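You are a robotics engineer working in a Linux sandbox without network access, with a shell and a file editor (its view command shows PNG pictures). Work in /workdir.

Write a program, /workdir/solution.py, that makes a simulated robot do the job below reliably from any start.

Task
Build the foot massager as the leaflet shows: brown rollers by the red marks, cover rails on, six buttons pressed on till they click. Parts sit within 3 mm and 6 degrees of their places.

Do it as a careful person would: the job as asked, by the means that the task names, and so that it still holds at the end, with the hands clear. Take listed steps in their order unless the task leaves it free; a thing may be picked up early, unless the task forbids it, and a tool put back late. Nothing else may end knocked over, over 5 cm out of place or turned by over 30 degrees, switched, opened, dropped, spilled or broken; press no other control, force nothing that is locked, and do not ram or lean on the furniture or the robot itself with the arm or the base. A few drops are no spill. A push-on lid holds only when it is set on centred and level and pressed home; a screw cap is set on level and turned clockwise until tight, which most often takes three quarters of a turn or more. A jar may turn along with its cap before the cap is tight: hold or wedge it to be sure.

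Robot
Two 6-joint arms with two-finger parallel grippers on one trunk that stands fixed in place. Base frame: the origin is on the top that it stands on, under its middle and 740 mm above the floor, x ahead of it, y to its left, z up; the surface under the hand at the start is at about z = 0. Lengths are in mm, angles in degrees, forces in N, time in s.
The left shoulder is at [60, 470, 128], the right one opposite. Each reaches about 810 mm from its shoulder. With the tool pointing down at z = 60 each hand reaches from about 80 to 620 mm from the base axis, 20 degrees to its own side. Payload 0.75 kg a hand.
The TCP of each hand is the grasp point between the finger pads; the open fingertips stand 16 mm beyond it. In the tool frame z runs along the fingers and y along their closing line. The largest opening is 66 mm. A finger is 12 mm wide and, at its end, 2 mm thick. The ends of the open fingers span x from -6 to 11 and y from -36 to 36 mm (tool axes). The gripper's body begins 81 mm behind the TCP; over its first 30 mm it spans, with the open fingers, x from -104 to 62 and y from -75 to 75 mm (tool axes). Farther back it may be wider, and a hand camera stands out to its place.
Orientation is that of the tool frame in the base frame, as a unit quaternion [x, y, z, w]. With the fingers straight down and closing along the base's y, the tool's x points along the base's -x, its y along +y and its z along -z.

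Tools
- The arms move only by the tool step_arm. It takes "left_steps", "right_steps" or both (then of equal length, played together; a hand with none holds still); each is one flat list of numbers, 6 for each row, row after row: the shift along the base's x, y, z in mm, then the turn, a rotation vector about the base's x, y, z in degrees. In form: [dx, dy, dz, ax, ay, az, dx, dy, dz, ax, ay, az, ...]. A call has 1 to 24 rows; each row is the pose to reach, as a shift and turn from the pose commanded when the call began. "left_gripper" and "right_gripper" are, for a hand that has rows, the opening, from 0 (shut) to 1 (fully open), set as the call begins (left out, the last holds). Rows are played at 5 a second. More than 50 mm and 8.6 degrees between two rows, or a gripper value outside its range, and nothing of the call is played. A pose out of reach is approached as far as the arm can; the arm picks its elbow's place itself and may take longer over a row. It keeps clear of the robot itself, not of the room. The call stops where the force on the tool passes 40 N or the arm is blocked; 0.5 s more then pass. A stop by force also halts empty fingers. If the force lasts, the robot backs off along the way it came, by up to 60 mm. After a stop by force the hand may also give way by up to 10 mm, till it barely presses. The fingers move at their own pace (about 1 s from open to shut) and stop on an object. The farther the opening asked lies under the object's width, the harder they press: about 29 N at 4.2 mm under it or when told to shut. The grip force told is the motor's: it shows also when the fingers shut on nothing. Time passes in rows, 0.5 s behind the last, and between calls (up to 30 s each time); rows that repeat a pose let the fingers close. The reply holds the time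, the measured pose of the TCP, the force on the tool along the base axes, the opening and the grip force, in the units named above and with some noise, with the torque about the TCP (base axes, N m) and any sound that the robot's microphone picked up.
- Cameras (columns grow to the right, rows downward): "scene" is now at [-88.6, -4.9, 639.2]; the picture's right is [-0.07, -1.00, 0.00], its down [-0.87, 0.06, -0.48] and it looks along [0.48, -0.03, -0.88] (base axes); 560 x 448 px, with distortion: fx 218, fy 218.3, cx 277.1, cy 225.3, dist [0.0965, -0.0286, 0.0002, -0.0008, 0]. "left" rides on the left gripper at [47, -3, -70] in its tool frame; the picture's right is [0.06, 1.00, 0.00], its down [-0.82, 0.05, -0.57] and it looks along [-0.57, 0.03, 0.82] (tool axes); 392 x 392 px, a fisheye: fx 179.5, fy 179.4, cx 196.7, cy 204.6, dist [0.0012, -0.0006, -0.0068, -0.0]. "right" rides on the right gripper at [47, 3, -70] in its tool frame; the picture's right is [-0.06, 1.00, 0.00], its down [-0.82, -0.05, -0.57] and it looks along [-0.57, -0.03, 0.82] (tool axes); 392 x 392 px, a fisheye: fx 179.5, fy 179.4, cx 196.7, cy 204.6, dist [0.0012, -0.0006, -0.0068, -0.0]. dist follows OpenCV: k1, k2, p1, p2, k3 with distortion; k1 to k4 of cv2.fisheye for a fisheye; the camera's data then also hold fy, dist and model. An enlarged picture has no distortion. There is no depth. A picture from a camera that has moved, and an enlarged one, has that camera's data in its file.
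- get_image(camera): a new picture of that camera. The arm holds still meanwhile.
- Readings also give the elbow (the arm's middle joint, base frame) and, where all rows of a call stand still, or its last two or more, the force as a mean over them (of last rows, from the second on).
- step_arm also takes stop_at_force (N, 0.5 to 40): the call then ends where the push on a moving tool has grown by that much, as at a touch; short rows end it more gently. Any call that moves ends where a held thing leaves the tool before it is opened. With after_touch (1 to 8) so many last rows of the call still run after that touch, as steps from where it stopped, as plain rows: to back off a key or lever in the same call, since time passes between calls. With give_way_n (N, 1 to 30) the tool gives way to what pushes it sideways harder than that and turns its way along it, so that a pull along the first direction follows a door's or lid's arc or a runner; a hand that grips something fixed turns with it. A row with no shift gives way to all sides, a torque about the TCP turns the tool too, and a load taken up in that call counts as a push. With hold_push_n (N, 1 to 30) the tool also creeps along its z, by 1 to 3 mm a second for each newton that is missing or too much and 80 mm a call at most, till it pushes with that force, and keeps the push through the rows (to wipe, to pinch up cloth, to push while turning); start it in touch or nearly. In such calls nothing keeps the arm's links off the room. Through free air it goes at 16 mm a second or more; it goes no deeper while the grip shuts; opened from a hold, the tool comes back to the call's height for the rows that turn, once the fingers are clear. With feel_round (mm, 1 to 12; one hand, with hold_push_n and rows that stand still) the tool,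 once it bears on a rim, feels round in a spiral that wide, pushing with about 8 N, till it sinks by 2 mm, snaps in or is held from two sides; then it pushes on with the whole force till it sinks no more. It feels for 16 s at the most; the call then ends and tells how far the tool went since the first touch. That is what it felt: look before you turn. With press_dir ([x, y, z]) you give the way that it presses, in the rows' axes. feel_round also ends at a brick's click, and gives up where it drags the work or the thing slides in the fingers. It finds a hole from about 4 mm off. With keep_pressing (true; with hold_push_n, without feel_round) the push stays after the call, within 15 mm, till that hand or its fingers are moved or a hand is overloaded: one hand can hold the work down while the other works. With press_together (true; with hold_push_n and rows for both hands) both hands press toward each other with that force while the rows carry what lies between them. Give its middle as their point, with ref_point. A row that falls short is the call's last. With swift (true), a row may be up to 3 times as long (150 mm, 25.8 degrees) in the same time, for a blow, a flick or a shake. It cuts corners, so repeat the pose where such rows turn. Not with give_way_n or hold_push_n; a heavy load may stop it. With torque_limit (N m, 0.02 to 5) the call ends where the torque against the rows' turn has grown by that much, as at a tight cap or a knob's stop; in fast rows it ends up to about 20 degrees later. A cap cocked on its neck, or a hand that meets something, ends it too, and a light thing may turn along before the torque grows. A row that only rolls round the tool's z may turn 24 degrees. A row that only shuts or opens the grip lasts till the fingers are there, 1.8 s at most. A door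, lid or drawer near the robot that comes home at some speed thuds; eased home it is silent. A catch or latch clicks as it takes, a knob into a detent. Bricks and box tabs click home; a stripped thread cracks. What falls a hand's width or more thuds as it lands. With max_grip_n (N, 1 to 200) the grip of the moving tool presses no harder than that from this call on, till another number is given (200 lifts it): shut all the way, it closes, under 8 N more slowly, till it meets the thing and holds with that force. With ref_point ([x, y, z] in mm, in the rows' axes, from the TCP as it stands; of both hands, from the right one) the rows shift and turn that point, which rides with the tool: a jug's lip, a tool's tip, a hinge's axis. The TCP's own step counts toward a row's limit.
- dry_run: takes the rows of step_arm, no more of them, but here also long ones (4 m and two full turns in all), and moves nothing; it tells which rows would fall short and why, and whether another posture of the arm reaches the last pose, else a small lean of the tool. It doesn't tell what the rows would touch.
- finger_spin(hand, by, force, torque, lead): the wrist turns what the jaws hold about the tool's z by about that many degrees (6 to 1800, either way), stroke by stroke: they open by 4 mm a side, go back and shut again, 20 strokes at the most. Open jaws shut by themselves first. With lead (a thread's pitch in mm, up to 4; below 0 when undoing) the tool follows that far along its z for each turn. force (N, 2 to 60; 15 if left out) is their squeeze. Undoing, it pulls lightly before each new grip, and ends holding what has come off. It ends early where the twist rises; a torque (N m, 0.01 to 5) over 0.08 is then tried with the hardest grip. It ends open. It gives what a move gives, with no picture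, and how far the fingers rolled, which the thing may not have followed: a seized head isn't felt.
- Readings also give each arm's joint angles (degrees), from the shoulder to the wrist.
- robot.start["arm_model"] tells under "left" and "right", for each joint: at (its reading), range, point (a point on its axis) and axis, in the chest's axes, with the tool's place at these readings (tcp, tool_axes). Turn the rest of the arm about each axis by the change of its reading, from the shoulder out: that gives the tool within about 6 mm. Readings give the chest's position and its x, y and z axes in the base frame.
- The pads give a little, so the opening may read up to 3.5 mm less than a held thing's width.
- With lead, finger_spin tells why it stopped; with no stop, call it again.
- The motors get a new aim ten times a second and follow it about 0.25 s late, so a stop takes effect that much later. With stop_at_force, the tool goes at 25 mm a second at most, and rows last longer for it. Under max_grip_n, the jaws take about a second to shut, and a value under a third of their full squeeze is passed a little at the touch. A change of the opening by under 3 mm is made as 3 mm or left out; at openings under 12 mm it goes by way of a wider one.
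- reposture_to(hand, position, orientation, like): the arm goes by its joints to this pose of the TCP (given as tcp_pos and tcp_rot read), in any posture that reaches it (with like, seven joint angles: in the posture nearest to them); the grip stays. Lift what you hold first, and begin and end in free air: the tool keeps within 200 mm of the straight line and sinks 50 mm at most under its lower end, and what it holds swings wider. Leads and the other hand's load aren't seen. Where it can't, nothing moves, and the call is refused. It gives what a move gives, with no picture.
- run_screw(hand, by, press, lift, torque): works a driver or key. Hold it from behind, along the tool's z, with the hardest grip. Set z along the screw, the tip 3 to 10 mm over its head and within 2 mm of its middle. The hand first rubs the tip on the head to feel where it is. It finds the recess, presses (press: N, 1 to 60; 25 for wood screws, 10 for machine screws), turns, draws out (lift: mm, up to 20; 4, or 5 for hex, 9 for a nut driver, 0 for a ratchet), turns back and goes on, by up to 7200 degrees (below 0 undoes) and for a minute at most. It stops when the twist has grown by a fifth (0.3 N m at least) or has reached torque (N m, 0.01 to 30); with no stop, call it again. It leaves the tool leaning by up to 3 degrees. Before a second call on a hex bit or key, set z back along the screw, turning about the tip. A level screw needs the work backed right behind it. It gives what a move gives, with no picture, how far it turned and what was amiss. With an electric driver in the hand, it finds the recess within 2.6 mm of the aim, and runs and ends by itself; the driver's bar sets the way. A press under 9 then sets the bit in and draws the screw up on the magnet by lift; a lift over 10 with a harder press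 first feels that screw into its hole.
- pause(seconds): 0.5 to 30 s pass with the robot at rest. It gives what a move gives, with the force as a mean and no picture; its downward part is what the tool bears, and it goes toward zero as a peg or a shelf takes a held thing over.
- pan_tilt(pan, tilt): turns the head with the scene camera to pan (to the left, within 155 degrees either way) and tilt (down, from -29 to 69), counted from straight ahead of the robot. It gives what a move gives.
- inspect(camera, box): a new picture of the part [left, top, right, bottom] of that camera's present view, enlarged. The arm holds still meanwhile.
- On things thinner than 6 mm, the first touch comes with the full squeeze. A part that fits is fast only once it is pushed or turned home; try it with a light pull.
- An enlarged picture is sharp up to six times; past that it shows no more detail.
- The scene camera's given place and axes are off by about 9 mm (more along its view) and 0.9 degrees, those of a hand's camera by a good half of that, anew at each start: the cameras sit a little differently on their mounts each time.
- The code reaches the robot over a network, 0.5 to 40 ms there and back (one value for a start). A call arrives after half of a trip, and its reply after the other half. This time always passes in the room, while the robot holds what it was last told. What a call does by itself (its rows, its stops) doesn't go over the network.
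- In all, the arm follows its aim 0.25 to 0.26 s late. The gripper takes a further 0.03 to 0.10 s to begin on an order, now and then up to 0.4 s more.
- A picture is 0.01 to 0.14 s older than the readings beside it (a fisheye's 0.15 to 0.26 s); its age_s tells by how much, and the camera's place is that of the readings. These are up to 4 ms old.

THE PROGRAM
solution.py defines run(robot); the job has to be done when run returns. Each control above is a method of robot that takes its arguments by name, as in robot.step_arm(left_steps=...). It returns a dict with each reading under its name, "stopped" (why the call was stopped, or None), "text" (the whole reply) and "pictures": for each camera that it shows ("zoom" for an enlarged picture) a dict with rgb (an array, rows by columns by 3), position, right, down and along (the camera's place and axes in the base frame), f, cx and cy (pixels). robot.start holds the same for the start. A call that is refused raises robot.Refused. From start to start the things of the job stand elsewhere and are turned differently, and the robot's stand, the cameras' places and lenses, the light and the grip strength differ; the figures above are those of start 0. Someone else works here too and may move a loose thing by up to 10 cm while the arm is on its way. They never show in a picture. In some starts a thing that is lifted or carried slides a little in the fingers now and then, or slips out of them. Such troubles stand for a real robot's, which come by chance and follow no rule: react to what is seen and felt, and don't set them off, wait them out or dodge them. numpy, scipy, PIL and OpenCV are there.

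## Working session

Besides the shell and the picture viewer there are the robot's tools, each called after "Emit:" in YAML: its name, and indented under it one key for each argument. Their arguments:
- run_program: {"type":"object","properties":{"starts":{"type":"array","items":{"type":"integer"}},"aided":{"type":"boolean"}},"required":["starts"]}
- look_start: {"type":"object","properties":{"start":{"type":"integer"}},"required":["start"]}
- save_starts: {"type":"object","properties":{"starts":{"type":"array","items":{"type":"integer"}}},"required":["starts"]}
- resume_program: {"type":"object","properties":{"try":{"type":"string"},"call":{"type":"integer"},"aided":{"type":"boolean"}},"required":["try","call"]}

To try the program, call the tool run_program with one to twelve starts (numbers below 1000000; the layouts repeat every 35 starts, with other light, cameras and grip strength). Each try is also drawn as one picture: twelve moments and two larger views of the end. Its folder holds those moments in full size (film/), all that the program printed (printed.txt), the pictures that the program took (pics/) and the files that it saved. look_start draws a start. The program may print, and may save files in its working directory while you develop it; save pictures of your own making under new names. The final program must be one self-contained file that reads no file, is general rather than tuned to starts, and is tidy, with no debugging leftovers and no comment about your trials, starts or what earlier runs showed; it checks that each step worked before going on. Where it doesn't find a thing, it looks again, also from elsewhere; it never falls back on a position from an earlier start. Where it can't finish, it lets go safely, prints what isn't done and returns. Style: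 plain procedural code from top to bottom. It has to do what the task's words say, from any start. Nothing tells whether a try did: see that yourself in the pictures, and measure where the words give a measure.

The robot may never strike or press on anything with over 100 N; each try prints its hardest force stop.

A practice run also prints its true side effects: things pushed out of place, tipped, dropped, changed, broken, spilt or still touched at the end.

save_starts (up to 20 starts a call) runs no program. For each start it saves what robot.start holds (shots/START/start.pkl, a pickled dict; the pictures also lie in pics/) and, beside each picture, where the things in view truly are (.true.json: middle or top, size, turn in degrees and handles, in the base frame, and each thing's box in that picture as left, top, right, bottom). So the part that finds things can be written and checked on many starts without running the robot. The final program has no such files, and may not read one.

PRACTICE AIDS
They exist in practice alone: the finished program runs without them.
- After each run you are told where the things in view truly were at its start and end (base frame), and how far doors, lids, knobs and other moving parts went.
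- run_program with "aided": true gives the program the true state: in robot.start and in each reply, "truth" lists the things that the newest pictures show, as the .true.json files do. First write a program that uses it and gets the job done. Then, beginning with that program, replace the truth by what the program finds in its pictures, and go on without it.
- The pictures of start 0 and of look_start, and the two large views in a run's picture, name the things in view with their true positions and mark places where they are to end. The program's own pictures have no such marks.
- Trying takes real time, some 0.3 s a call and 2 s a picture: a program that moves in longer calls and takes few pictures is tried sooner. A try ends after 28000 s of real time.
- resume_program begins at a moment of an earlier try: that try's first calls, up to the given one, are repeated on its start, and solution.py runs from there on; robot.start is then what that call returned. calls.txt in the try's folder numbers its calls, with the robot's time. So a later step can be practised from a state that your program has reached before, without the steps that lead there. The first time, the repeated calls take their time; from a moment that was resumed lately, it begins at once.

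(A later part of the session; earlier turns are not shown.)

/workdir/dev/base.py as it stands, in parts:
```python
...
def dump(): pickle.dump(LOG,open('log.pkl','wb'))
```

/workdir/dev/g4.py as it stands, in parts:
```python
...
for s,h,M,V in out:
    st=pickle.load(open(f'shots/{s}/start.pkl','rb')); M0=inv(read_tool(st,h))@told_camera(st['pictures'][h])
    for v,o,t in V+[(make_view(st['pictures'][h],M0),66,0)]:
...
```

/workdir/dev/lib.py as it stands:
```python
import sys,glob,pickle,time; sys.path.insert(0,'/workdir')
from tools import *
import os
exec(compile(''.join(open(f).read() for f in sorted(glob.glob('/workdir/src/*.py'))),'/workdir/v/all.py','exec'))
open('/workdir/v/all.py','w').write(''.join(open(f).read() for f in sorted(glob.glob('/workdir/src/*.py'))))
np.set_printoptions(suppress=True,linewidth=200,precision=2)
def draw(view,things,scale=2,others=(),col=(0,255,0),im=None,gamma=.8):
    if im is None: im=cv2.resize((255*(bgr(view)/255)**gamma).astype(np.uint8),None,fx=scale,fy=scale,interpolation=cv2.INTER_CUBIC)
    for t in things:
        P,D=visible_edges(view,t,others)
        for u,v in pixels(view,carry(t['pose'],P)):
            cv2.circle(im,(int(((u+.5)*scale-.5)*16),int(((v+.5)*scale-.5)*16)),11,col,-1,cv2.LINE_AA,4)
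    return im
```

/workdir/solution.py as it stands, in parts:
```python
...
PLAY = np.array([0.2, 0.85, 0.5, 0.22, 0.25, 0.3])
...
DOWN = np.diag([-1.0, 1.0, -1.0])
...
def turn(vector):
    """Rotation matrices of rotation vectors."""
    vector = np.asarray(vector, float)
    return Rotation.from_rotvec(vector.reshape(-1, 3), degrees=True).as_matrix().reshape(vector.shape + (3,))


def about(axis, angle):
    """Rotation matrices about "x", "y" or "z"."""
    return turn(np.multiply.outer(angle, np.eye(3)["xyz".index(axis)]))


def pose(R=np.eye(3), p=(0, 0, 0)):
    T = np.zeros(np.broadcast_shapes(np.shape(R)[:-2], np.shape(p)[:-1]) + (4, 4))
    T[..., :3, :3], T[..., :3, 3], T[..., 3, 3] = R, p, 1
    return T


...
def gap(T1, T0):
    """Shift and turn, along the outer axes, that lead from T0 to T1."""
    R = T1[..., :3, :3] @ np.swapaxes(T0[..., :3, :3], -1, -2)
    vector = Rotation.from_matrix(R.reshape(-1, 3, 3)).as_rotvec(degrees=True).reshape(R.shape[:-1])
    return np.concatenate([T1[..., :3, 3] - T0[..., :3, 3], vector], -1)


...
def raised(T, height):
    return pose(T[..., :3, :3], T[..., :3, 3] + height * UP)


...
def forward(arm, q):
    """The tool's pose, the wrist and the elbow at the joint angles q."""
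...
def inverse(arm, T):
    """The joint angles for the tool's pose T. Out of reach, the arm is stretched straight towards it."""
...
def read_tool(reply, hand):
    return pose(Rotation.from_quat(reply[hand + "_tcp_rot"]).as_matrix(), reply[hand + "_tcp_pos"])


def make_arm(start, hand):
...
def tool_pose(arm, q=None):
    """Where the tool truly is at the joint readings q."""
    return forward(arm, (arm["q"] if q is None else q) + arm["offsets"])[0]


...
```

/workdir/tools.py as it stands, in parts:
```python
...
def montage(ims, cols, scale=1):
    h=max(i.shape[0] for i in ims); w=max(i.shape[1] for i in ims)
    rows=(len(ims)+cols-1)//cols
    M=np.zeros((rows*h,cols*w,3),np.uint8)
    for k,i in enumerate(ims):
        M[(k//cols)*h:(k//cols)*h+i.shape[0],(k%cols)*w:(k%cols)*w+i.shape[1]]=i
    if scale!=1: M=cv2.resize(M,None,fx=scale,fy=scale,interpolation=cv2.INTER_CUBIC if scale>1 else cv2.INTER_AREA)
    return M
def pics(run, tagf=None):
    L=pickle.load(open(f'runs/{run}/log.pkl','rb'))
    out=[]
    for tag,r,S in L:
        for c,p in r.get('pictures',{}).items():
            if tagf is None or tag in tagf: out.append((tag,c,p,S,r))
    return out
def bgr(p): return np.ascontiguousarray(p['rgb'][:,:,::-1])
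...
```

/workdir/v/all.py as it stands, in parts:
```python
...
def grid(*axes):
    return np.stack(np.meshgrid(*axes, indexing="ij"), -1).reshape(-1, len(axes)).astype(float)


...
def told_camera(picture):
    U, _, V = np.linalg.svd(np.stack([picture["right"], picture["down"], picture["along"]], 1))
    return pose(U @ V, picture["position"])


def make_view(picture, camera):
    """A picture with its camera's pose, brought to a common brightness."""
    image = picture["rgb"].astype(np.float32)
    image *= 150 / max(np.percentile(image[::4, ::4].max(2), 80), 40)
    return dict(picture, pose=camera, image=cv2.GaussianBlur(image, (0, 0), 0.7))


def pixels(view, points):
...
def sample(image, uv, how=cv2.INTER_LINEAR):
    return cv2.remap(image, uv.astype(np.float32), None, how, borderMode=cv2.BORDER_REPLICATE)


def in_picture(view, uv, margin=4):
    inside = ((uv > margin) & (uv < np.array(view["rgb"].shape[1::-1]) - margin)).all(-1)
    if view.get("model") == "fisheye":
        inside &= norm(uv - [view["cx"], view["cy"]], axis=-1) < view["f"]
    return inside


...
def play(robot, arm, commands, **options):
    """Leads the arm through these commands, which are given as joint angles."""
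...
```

View /workdir/v/a.png

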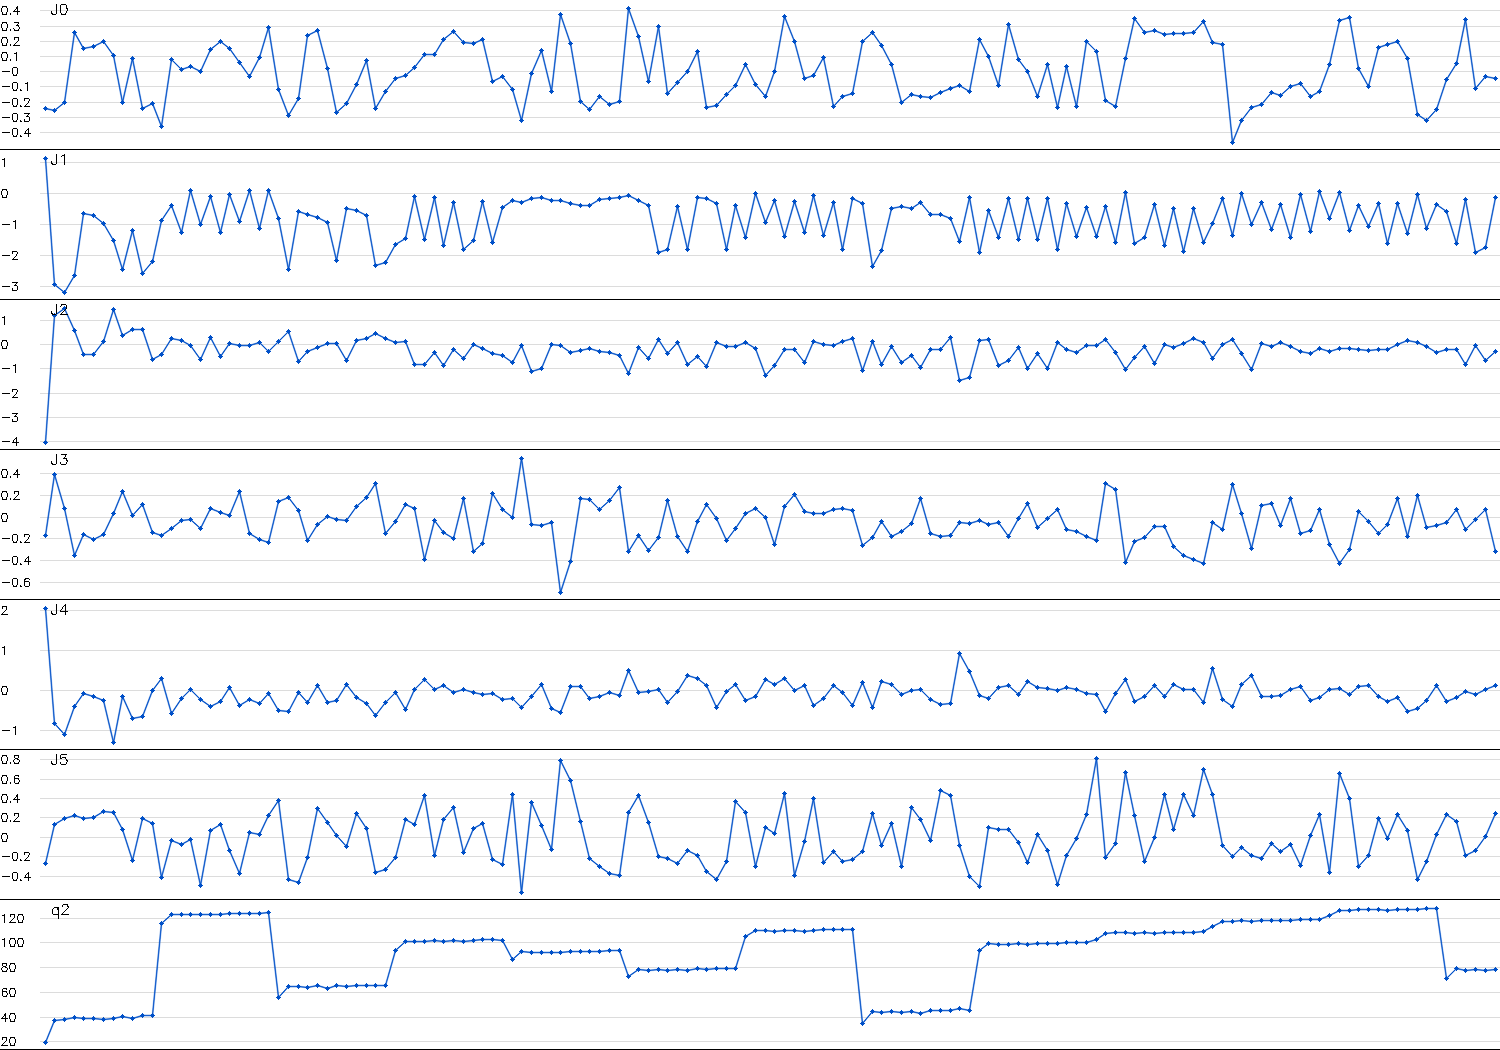

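```bash
cd /workdir && cat > dev/e8.py <<'E'
import pickle
BIAS=np.array([0,-.87,-.27,0,-.07,0])
def send(robot,a,qs,**o):
    poses=np.concatenate([a['cmd'][None],forward(a,np.array(qs))[0]])
    for i in range(0,len(qs),24):
        rows=gap(poses[i+1:i+25],poses[i]); r=robot.step_arm(**{a['hand']+'_steps':rows.ravel().tolist()},**o)
    a['cmd']=poses[-1]; a['q']=inverse(a,read_tool(r,a['hand'])); return r
def glide(robot,a,c1,pace=30,rest=2,least=1):
    c0=inverse(a,a['cmd'])
    for n in itertools.count(least):
        t=np.linspace(0,1,n+1); cs=c0+np.outer(.3*t+.35*(1-np.cos(np.pi*t)),c1-c0); P=forward(a,cs)[0]; s=gap(P[1:],P[:-1])
        if norm(s[:,:3],axis=1).max()<pace and norm(s[:,3:],axis=1).max()<7.5: break
    return send(robot,a,list(cs[1:])+[c1]*rest)
def run(robot):
    st=robot.start; arms={h:make_arm(st,h) for h in('left','right')}
    for a in arms.values():
        a['cmd']=forward(a,a['q']+BIAS)[0]; glide(robot,a,inverse(a,pose(DOWN,[280,350*a['side'],280])))
    rng=np.random.default_rng(1); LOG=[]
    for h,a in arms.items():
        for k in range(25):
            while True:
                T=pose(turn(np.r_[rng.normal(size=2)*8,0])@about('z',rng.uniform(-180,180))@DOWN,[rng.uniform(150,400),a['side']*rng.uniform(-60,300),rng.uniform(120,150)]); q=inverse(a,raised(T,30))
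                if q[2]>35 and abs(q[5])<160: break
            mode=k%5
            glide(robot,a,q+BIAS); qt=inverse(a,T); way=np.sign(qt-a['q'])
            for stage in range(9):
                q0=a['q'].copy(); c0=inverse(a,a['cmd']); e=qt-q0
                if mode==3 or mode==4:
                    c1=qt+BIAS if stage==0 else c0+e*.8
                    if stage==0: glide(robot,a,c1,10,0)
                    amp=np.linspace(1.3,0.1,8)*(-1)**np.arange(8) if mode==3 else np.repeat(np.linspace(1.2,0.2,6)*(-1)**np.arange(6),2)
                    r=send(robot,a,[c1+x*PLAY for x in amp]+[c1]*3)
                elif stage==0: r=glide(robot,a,qt+BIAS+way*PLAY*.7,8)
                elif mode==0: r=glide(robot,a,c0+e*.8,8)
                else:
                    if mode==2:
                        J=(gap(forward(a,q0+.01*np.eye(6))[0],forward(a,q0)[0])/.01).T; W=np.array([1,1,.15,.7,.7,.7])
                        cost=np.array([.8,4,2,.5,.5,.3]); err=gap(T,forward(a,q0)[0])
                        e=np.linalg.solve((J*W[:,None]).T@(J*W[:,None])+np.diag(cost**2),(J*W[:,None]).T@(W*err))
                    rev=(np.sign(e)!=way)&(abs(e)>.05); way=np.where(rev,-way,way)
                    r=glide(robot,a,c0+e*.8+rev*way*PLAY*1.0,8,2,3)
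                LOG.append((h,k,mode,stage,q0,c0,e,a['q'].copy(),inverse(a,a['cmd']),gap(tool_pose(a),T),0,r['time_s']))
        glide(robot,a,inverse(a,pose(DOWN,[280,350*a['side'],280])))
    pickle.dump(LOG,open('log.pkl','wb'))
E
cat src/*.py dev/e8.py > solution.py
cat > dev/an8.py <<'E'
from lib import *
import sys
L=sum([pickle.load(open(f,'rb')) for f in sorted(glob.glob(f'runs/{sys.argv[1]}_*/log.pkl'))],[])
for mode in sorted({l[2] for l in L}):
    E=np.array([[l[9] for l in L if l[2]==mode and l[3]==st] for st in sorted({l[3] for l in L})]); xy=norm(E[...,:2],axis=2)
    print('mode',mode,'\n med',np.median(xy,1),'\n p90',np.percentile(xy,90,1),'\n z  ',np.sqrt((E[...,2]**2).mean(1)),'\n yaw',np.sqrt((E[...,5]**2).mean(1)),'\n tilt',np.sqrt((E[...,3:5]**2).sum(2).mean(1)),'\n reached .5',(np.minimum.accumulate(xy)<.5).mean(1))
E
```

```text
(no output)
```

Emit:
run_program:
  starts: [2,40]
  aided: true

```text
start 2: the program ran to its end; ended at 1262 s after 543 calls; force stops 0; side effects: none; picture: runs/015_start2/film.png
truly, at the start (base frame, mm): roller frame middle [335.0, 18.0, 29.0], turned -4.0 degrees; smooth foot roller middle [387.0, 276.0, 23.0], turned -89.0 degrees; ribbed foot roller middle [255.0, 273.0, 23.0], turned -89.0 degrees; knobbed foot roller middle [453.0, 277.0, 23.0], turned -89.0 degrees; ribbed foot roller middle [321.0, 274.0, 23.0], turned -89.0 degrees; smooth foot roller middle [323.0, -200.0, 23.0], turned -90.0 degrees; ribbed foot roller middle [455.0, -200.0, 23.0], turned -90.0 degrees; knobbed foot roller middle [186.0, -188.0, 16.0], turned 87.0 degrees; ribbed foot roller middle [389.0, -200.0, 23.0], turned -90.0 degrees; cover rail middle [352.0, 356.0, 14.0], turned -89.0 degrees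; cover rail middle [351.0, 407.0, 14.0], turned -89.0 degrees; cover rail middle [355.0, -281.0, 14.0], turned -90.0 degrees; wooden button middle [93.0, -327.0, 9.0], turned 15.0 degrees; wooden button middle [280.0, -333.0, 17.0], turned -90.0 degrees; wooden button middle [322.0, -328.0, 17.0], turned 80.0 degrees; wooden button middle [380.0, -333.0, 17.0], turned -90.0 degrees
truly, at the end (base frame, mm): roller frame middle [335.0, 18.0, 29.0], turned -4.0 degrees; smooth foot roller middle [387.0, 276.0, 23.0], turned -89.0 degrees; ribbed foot roller middle [255.0, 273.0, 23.0], turned -89.0 degrees; knobbed foot roller middle [453.0, 277.0, 23.0], turned -89.0 degrees; ribbed foot roller middle [321.0, 274.0, 23.0], turned -89.0 degrees; smooth foot roller middle [323.0, -200.0, 23.0], turned -90.0 degrees; ribbed foot roller middle [455.0, -200.0, 23.0], turned -90.0 degrees; knobbed foot roller middle [186.0, -188.0, 16.0], turned 87.0 degrees; ribbed foot roller middle [389.0, -200.0, 23.0], turned -90.0 degrees; cover rail middle [352.0, 356.0, 14.0], turned -89.0 degrees; cover rail middle [351.0, 407.0, 14.0], turned -89.0 degrees; cover rail middle [355.0, -281.0, 14.0], turned -90.0 degrees; wooden button middle [93.0, -327.0, 9.0], turned 15.0 degrees; wooden button middle [280.0, -333.0, 17.0], turned -90.0 degrees; wooden button middle [322.0, -328.0, 17.0], turned 80.0 degrees; wooden button middle [380.0, -333.0, 17.0], turned -90.0 degrees

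start 40: the program ran to its end; ended at 1268 s after 543 calls; force stops 0; side effects: none; picture: runs/015_start40/film.png
truly, at the start (base frame, mm): roller frame middle [355.0, 27.0, 29.0], turned 93.0 degrees; smooth foot roller middle [365.0, 281.0, 23.0], turned -91.0 degrees; ribbed foot roller middle [233.0, 283.0, 23.0], turned -91.0 degrees; knobbed foot roller middle [464.0, 290.0, 23.0], turned -5.0 degrees; ribbed foot roller middle [299.0, 282.0, 23.0], turned -91.0 degrees; smooth foot roller middle [323.0, -200.0, 23.0], turned -90.0 degrees; ribbed foot roller middle [487.0, -210.0, 23.0], turned -91.0 degrees; knobbed foot roller middle [143.0, -78.0, 16.0], turned 27.0 degrees; ribbed foot roller middle [389.0, -200.0, 23.0], turned -90.0 degrees; cover rail middle [332.0, 362.0, 14.0], turned -91.0 degrees; cover rail middle [333.0, 413.0, 14.0], turned -91.0 degrees; cover rail middle [355.0, -281.0, 14.0], turned -90.0 degrees; wooden button middle [101.0, -320.0, 9.0], turned -135.0 degrees; wooden button middle [279.0, -362.0, 12.0], turned -29.0 degrees; wooden button middle [336.0, -397.0, 10.0], turned 167.0 degrees; wooden button middle [380.0, -333.0, 17.0], turned -90.0 degrees
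truly, at the end (base frame, mm): roller frame middle [355.0, 27.0, 29.0], turned 93.0 degrees; smooth foot roller middle [365.0, 281.0, 23.0], turned -91.0 degrees; ribbed foot roller middle [233.0, 283.0, 23.0], turned -91.0 degrees; knobbed foot roller middle [464.0, 290.0, 23.0], turned -5.0 degrees; ribbed foot roller middle [299.0, 282.0, 23.0], turned -91.0 degrees; smooth foot roller middle [323.0, -200.0, 23.0], turned -90.0 degrees; ribbed foot roller middle [487.0, -210.0, 23.0], turned -91.0 degrees; knobbed foot roller middle [143.0, -78.0, 16.0], turned 27.0 degrees; ribbed foot roller middle [389.0, -200.0, 23.0], turned -90.0 degrees; cover rail middle [332.0, 362.0, 14.0], turned -91.0 degrees; cover rail middle [333.0, 413.0, 14.0], turned -91.0 degrees; cover rail middle [355.0, -281.0, 14.0], turned -90.0 degrees; wooden button middle [101.0, -320.0, 9.0], turned -135.0 degrees; wooden button middle [279.0, -362.0, 12.0], turned -29.0 degrees; wooden button middle [336.0, -397.0, 10.0], turned 167.0 degrees; wooden button middle [380.0, -333.0, 17.0], turned -90.0 degrees
```

```bash
cd /workdir && python dev/an8.py 015
```

```text
mode 0 
 med [0.7  0.75 0.86 0.82 0.88 0.73 0.64 0.75 0.6 ] 
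 p90 [1.16 2.27 1.53 1.32 1.89 1.36 1.35 1.47 1.38] 
 z   [3.48 2.24 2.05 1.65 1.24 1.15 1.16 1.19 1.28] 
 yaw [0.2  0.16 0.18 0.15 0.16 0.13 0.15 0.23 0.19] 
 tilt [0.5  0.4  0.3  0.32 0.37 0.28 0.25 0.26 0.24] 
 reached .5 [0.25 0.35 0.45 0.45 0.6  0.7  0.7  0.75 0.8 ]
mode 1 
 med [0.89 0.78 0.8  0.65 0.85 0.93 1.03 0.73 0.74] 
 p90 [1.45 1.26 1.3  1.08 2.09 1.79 1.84 1.13 1.41] 
 z   [1.88 2.23 1.16 1.42 1.42 1.67 1.58 0.95 1.1 ] 
 yaw [0.16 0.19 0.21 0.2  0.22 0.24 0.21 0.19 0.16] 
 tilt [0.3  0.37 0.31 0.24 0.28 0.3  0.34 0.21 0.28] 
 reached .5 [0.15 0.45 0.5  0.55 0.65 0.65 0.75 0.85 0.9 ]
mode 2 
 med [1.17 0.53 0.76 0.81 0.62 0.64 0.55 0.71 0.78] 
 p90 [1.62 1.2  1.17 1.16 1.37 1.33 1.09 1.31 1.58] 
 z   [1.65 2.25 1.91 2.14 1.66 1.58 1.48 1.44 1.4 ] 
 yaw [0.18 0.18 0.19 0.23 0.21 0.2  0.2  0.16 0.21] 
 tilt [0.29 0.31 0.27 0.28 0.33 0.3  0.29 0.35 0.34] 
 reached .5 [0.25 0.45 0.6  0.7  0.75 0.9  0.95 0.95 0.95]
mode 3 
 med [0.79 0.84 0.59 0.72 0.62 0.69 0.72 0.93 0.7 ] 
 p90 [1.69 1.51 1.17 1.4  1.67 1.26 1.24 2.13 1.11] 
 z   [1.67 1.63 0.94 1.13 1.23 1.07 0.73 1.73 0.99] 
 yaw [0.15 0.16 0.13 0.14 0.18 0.17 0.14 0.16 0.19] 
 tilt [0.29 0.27 0.22 0.27 0.18 0.26 0.21 0.26 0.22] 
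 reached .5 [0.25 0.3  0.4  0.45 0.65 0.75 0.8  0.8  0.85]
mode 4 
 med [0.75 1.02 1.02 0.81 0.72 0.92 1.1  0.96 0.98] 
 p90 [1.86 1.83 1.44 1.73 1.27 1.67 2.17 1.72 2.12] 
 z   [2.83 1.4  1.22 0.97 1.45 1.34 1.94 1.58 0.94] 
 yaw [0.14 0.16 0.12 0.12 0.12 0.16 0.11 0.13 0.14] 
 tilt [0.43 0.25 0.15 0.26 0.2  0.22 0.29 0.27 0.2 ] 
 reached .5 [0.2  0.25 0.35 0.45 0.6  0.65 0.7  0.85 0.9 ]
```

```bash
cd /workdir && python - <<'E'
import sys; sys.path.insert(0,'dev')
from lib import *
L=pickle.load(open('runs/015_start40/log.pkl','rb'))
np.set_printoptions(formatter={'float':'{:5.2f}'.format})
for l in [l for l in L if l[2]==0][9:36]:
    print('%2d'%l[3],'dc',l[8]-l[5],'dq',l[7]-l[4],'lag',l[8]-l[7],'e',l[9][:3])
E
```

```text
 0 dc [-0.14  1.96  4.70  0.25 -5.87 -0.77] dq [-0.61  0.81  4.67  0.55 -5.72 -1.00] lag [-0.03  0.10  0.02 -0.01 -0.32  0.17] e [-0.19  0.62  1.82]
 1 dc [ 0.08  0.30 -0.05 -0.13 -0.06  0.30] dq [-0.00  0.51 -0.06 -0.02  0.05  0.33] lag [ 0.05 -0.11  0.03 -0.13 -0.43  0.14] e [-0.19  0.32 -0.68]
 2 dc [ 0.09 -0.11 -0.00 -0.12 -0.10  0.04] dq [ 0.03 -0.01  0.04 -0.24 -0.31  0.08] lag [ 0.11 -0.21 -0.02 -0.01 -0.22  0.11] e [-0.59 -0.68 -0.98]
 3 dc [ 0.06 -0.10 -0.03  0.07  0.15 -0.02] dq [ 0.17 -0.02  0.02 -0.10  0.03  0.19] lag [ 0.00 -0.30 -0.06  0.17 -0.10 -0.11] e [-0.09 -0.28 -0.98]
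 4 dc [-0.07 -0.09 -0.05  0.15  0.12 -0.17] dq [-0.06 -0.02  0.04  0.30  0.10 -0.14] lag [-0.00 -0.37 -0.15  0.01 -0.08 -0.14] e [ 0.41  0.42 -0.98]
 5 dc [-0.02 -0.08 -0.08 -0.09  0.04 -0.06] dq [ 0.03 -0.01 -0.01 -0.06  0.16  0.05] lag [-0.05 -0.44 -0.22 -0.01 -0.20 -0.26] e [ 0.21  0.92 -0.88]
 6 dc [-0.04 -0.07 -0.07 -0.04 -0.09 -0.10] dq [ 0.02 -0.01 -0.05  0.00  0.06  0.02] lag [-0.11 -0.50 -0.25 -0.05 -0.35 -0.38] e [ 0.31  0.92 -0.58]
 7 dc [-0.05 -0.06 -0.04 -0.04 -0.13 -0.12] dq [-0.01 -0.02  0.02 -0.00 -0.23 -0.49] lag [-0.15 -0.54 -0.30 -0.09 -0.26 -0.01] e [ 0.41  0.22 -0.58]
 8 dc [-0.04 -0.04 -0.05 -0.04  0.05  0.27] dq [-0.02 -0.02  0.07 -0.24 -0.08  0.51] lag [-0.17 -0.56 -0.42  0.11 -0.13 -0.24] e [-0.49  0.02 -0.88]
 0 dc [-0.14  1.41  4.86  0.13 -5.47  0.75] dq [-0.02  1.34  4.36  0.09 -5.31  1.02] lag [-0.22 -0.31 -0.16  0.26 -0.14  0.03] e [ 0.04  0.70 -1.44]
 1 dc [-0.06 -0.03 -0.19  0.09  0.08 -0.14] dq [ 0.00  0.00  0.01 -0.00 -0.02  0.00] lag [-0.28 -0.34 -0.37  0.35 -0.04 -0.11] e [ 0.04  0.70 -1.54]
 2 dc [-0.06 -0.03 -0.20  0.09  0.10 -0.14] dq [-0.08 -0.09  0.12  0.18 -0.17 -0.10] lag [-0.25 -0.28 -0.69  0.25  0.22 -0.15] e [ 0.04  0.70 -1.54]
 3 dc [ 0.01  0.04 -0.30 -0.06  0.23 -0.07] dq [ 0.00  0.00  0.00  0.00  0.00  0.00] lag [-0.25 -0.24 -0.99  0.19  0.45 -0.22] e [ 0.04  0.70 -1.54]
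 4 dc [ 0.01  0.04 -0.30 -0.06  0.23 -0.07] dq [-0.00  0.10 -0.52  0.00  0.42 -0.04] lag [-0.24 -0.30 -0.77  0.13  0.25 -0.24] e [ 0.24 -0.10  0.36]
 5 dc [ 0.01 -0.04  0.12 -0.06 -0.11 -0.03] dq [ 0.00 -0.00 -0.01  0.00  0.02 -0.00] lag [-0.24 -0.33 -0.64  0.06  0.13 -0.27] e [ 0.24 -0.10  0.46]
 6 dc [ 0.01 -0.03  0.13 -0.06 -0.12 -0.03] dq [-0.01 -0.00  0.02 -0.00 -0.02 -0.01] lag [-0.22 -0.36 -0.54  0.00  0.03 -0.29] e [ 0.14 -0.10  0.36]
 7 dc [ 0.02 -0.03  0.11 -0.06 -0.11 -0.02] dq [ 0.00  0.00  0.01 -0.00 -0.02  0.00] lag [-0.20 -0.40 -0.44 -0.06 -0.06 -0.31] e [ 0.14 -0.10  0.26]
 8 dc [ 0.02 -0.03  0.10 -0.06 -0.09 -0.02] dq [-0.19  0.00 -0.00 -0.02 -0.02 -0.19] lag [ 0.00 -0.44 -0.34 -0.10 -0.13 -0.14] e [-1.36 -0.50  0.26]
 0 dc [-0.14  1.79  4.53  0.45 -5.51 -0.96] dq [-0.36  0.06  4.79  0.49 -5.64 -0.90] lag [-0.26  0.26 -0.54  0.31  0.14 -0.19] e [-0.23  1.80  0.80]
 1 dc [-0.10  0.43 -0.50  0.13  0.31  0.02] dq [-0.16  0.63 -0.07  0.32  0.32 -0.20] lag [-0.19  0.06 -0.97  0.12  0.13  0.03] e [-0.63  2.30 -3.80]
 2 dc [ 0.03 -0.08 -0.45 -0.13  0.05  0.18] dq [-0.01  0.05 -0.56  0.03  0.41  0.20] lag [-0.15 -0.06 -0.86 -0.03 -0.23  0.00] e [-0.13  1.10 -1.20]
 3 dc [ 0.04 -0.11  0.00 -0.15 -0.27  0.02] dq [ 0.03  0.02 -0.25 -0.42 -0.03  0.03] lag [-0.14 -0.20 -0.60  0.24 -0.48 -0.01] e [-0.73 -0.40 -0.10]
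 4 dc [ 0.02 -0.13  0.21  0.19 -0.25 -0.01] dq [ 0.02  0.14 -0.26 -0.09 -0.21  0.21] lag [-0.15 -0.47 -0.13  0.51 -0.52 -0.23] e [-0.23 -2.30  0.40]
 5 dc [-0.00 -0.24  0.42  0.26 -0.09 -0.18] dq [-0.04 -0.04  0.51  0.59 -0.40 -0.22] lag [-0.11 -0.67 -0.23  0.18 -0.21 -0.18] e [ 0.87 -0.90 -1.70]
 6 dc [ 0.03 -0.21  0.01 -0.22  0.23  0.00] dq [ 0.01 -0.10  0.08 -0.07  0.11  0.04] lag [-0.09 -0.78 -0.30  0.04 -0.08 -0.22] e [ 0.47 -0.20 -1.50]
 7 dc [ 0.02 -0.13 -0.06 -0.16  0.15 -0.03] dq [-0.02  0.06 -0.06 -0.30  0.24 -0.14] lag [-0.05 -0.97 -0.31  0.18 -0.18 -0.11] e [-0.73  0.00 -1.90]
 8 dc [ 0.04 -0.18 -0.01  0.08 -0.05  0.08] dq [ 0.09 -0.06  0.08 -0.21 -0.00  0.32] lag [-0.10 -1.08 -0.40  0.47 -0.22 -0.35] e [-0.83  0.40 -1.90]
```

```bash
cd /workdir
python - <<'E'
import sys; sys.path.insert(0,'dev')
from lib import *
ims=[]
for s in (4,5,12,26,27,31):
    P=pics(f'009_start{s}',('tile','scene')); V=[make_view(p,told_camera(p)) for t,c,p,S,r in P]
    X=grid(np.arange(720,-60,-1.5),np.arange(600,-600,-1.5),[10]).reshape(520,800,3)
    out=np.zeros((520,800,3),np.uint8)
    for v in V:
        uv=pixels(v,X); m=in_picture(v,uv,1); out[m]=sample(bgr(v),uv)[m]
    ims.append(out)
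print([(p['f'],p['cx'],p['cy']) for t,c,p,S,r in P]); 
cv2.imwrite('v/a.png',montage(ims,2))
E
grep -n "tile" dev/e4.py
```

```text
[(207.1, 277.1, 225.3), (636.3, 33.9, 119.6), (638.8, 529.4, 120.6), (788.5, 34.7, 384.8), (791.4, 529.8, 385.5)]
42:            note(robot.inspect(camera='scene',box=[int(v) for v in np.r_[uv.min(0),uv.max(0)]]),'tile')
```

View /workdir/v/a.png

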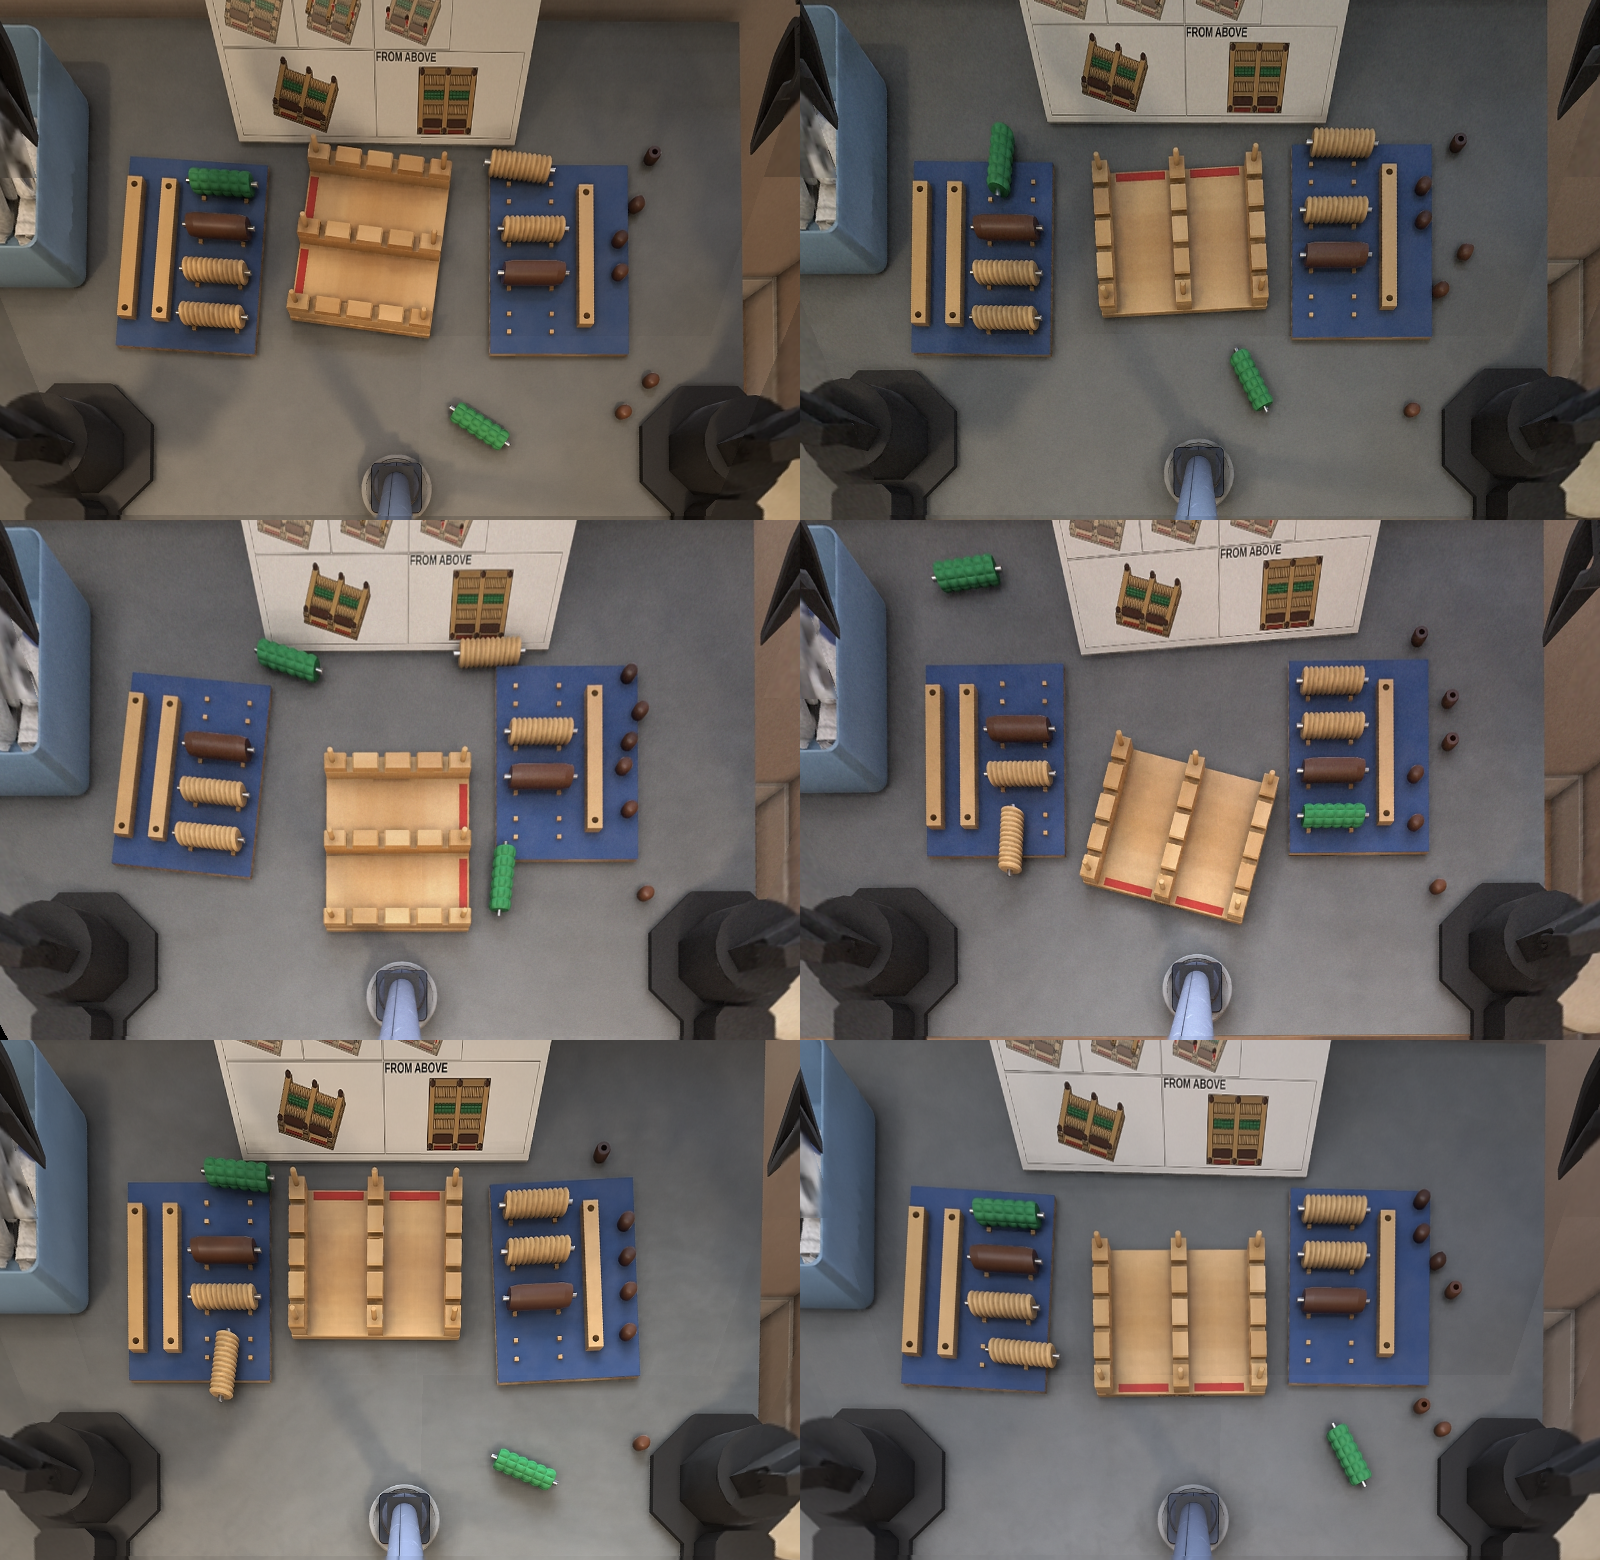

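```bash
cd /workdir && cat > dev/s1.py <<'E'
from lib import *
KIND={'roller frame':'frame','smooth foot roller':'smooth','ribbed foot roller':'ribbed','knobbed foot roller':'green','cover rail':'rail','wooden button':'button'}
print(open('shots/0/pics/'+[f for f in os.listdir('shots/0/pics') if 'scene' in f and 'true' in f][0]).read()[:700])
sc=np.full((900,900,3),255,np.uint8)
for s in range(35):
    st=pickle.load(open(f'shots/{s}/start.pkl','rb')); p=st['pictures']['scene']; v=make_view(p,told_camera(p))
    X=grid(np.arange(680,0,-4),np.arange(470,-490,-4),[10]).reshape(170,240,3)
    top=sample(p['rgb'].astype(np.float32),pixels(v,X))+4
    L=np.log(top); c=np.stack([L[...,0]-L[...,1],L[...,2]-L[...,1],L[...,1]],-1).reshape(-1,3)
    m=np.median(c,0)
    for r in(.15,.08,.05): m=np.median(c[(norm((c-m)[:,:2],axis=1)<r)&(c[:,2]>3.9)],0)
    print(s,m[:2],int(np.exp(m[2])),end=' | ')
    for (a,b,l),col in zip((c-m)[::3],(top.reshape(-1,3)/np.exp([m[0]+m[2],m[2],m[1]+m[2]])*110)[::3]):
        u,w=int(450+a*400),int(450-b*400)
        if 0<=u<900 and 0<=w<900: sc[w,u]=np.clip(col[::-1],0,255)
for k in range(-10,11,2):
    cv2.line(sc,(450+k*40,0),(450+k*40,900),(200,200,200)); cv2.line(sc,(0,450+k*40),(900,450+k*40),(200,200,200)); cv2.putText(sc,'%.1f'%(k/10),(440+k*40,890),0,.4,0); cv2.putText(sc,'%.1f'%(k/10),(0,450-k*40),0,.4,0)
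cv2.imwrite('v/a.png',sc)
ims=[bgr(pickle.load(open(f'shots/{s}/start.pkl','rb'))['pictures']['scene'])[50:330,90:470] for s in range(35)]
cv2.imwrite('v/b.png',montage(ims,6,.8))
E
python dev/s1.py
```

```text
{"time_s": 0.0, "things": [{"name": "roller frame", "centre": [329.0, 29.0, 29.0], "size": [248.0, 212.0, 57.0], "yaw": -70.0, "tilt": 0, "foot_top_z": [0.0, 57.0], "box": [214, 173, 304, 246]}, {"name": "smooth foot roller", "centre": [335.0, 267.0, 23.0], "size": [106.0, 31.0, 31.0], "yaw": -89.0, "tilt": 3, "foot_top_z": [7.0, 40.0], "box": [171, 200, 204, 211]}, {"name": "ribbed foot roller", "centre": [174.0, 251.0, 23.0], "size": [106.0, 31.0, 31.0], "yaw": -140.0, "tilt": 11, "foot_top_z": [5.0, 41.0], "box": [173, 237, 198, 264]}, {"name": "knobbed foot roller", "centre": [401.0, 269.0, 23.0], "size": [106.0, 31.0, 31.0], "yaw": -89.0, "tilt": 3, "foot_top_z": [7.0, 40.0], "box": [17
0 [ 0.04 -0.01] 98 | 1 [ 0.07 -0.07] 85 | 2 [ 0.01 -0.06] 99 | 3 [ 0.08 -0.07] 83 | 4 [ 0.08 -0.1 ] 81 | 5 [ 0.01 -0.04] 89 | 6 [ 0.1 -0.1] 111 | 7 [ 0.06 -0.03] 90 | 8 [0.02 0.01] 113 | 9 [ 0.02 -0.02] 97 | 10 [ 0.14 -0.14] 88 | 11 [0.01 0.08] 100 | 12 [ 0.03 -0.01] 111 | 13 [ 0.04 -0.1 ] 101 | 14 [ 0.01 -0.02] 80 | 15 [ 0.05 -0.02] 77 | 16 [ 0.06 -0.07] 102 | 17 [ 0.03 -0.  ] 91 | 18 [ 0.03 -0.05] 89 | 19 [ 0.04 -0.02] 106 | 20 [ 0.   -0.01] 123 | 21 [ 0.04 -0.04] 83 | 22 [ 0.06 -0.  ] 95 | 23 [ 0. -0.] 92 | 24 [ 0.01 -0.01] 101 | 25 [ 0.05 -0.03] 112 | 26 [0.03 0.01] 101 | 27 [ 0.02 -0.02] 117 | 28 [ 0.03 -0.02] 102 | 29 [ 0.07 -0.05] 98 | 30 [0.   0.03] 92 | 31 [-0.01  0.03] 100 | 32 [ 0.02 -0.01] 109 | 33 [ 0.05 -0.08] 100 | 34 [ 0.01 -0.06] 98 | 
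```

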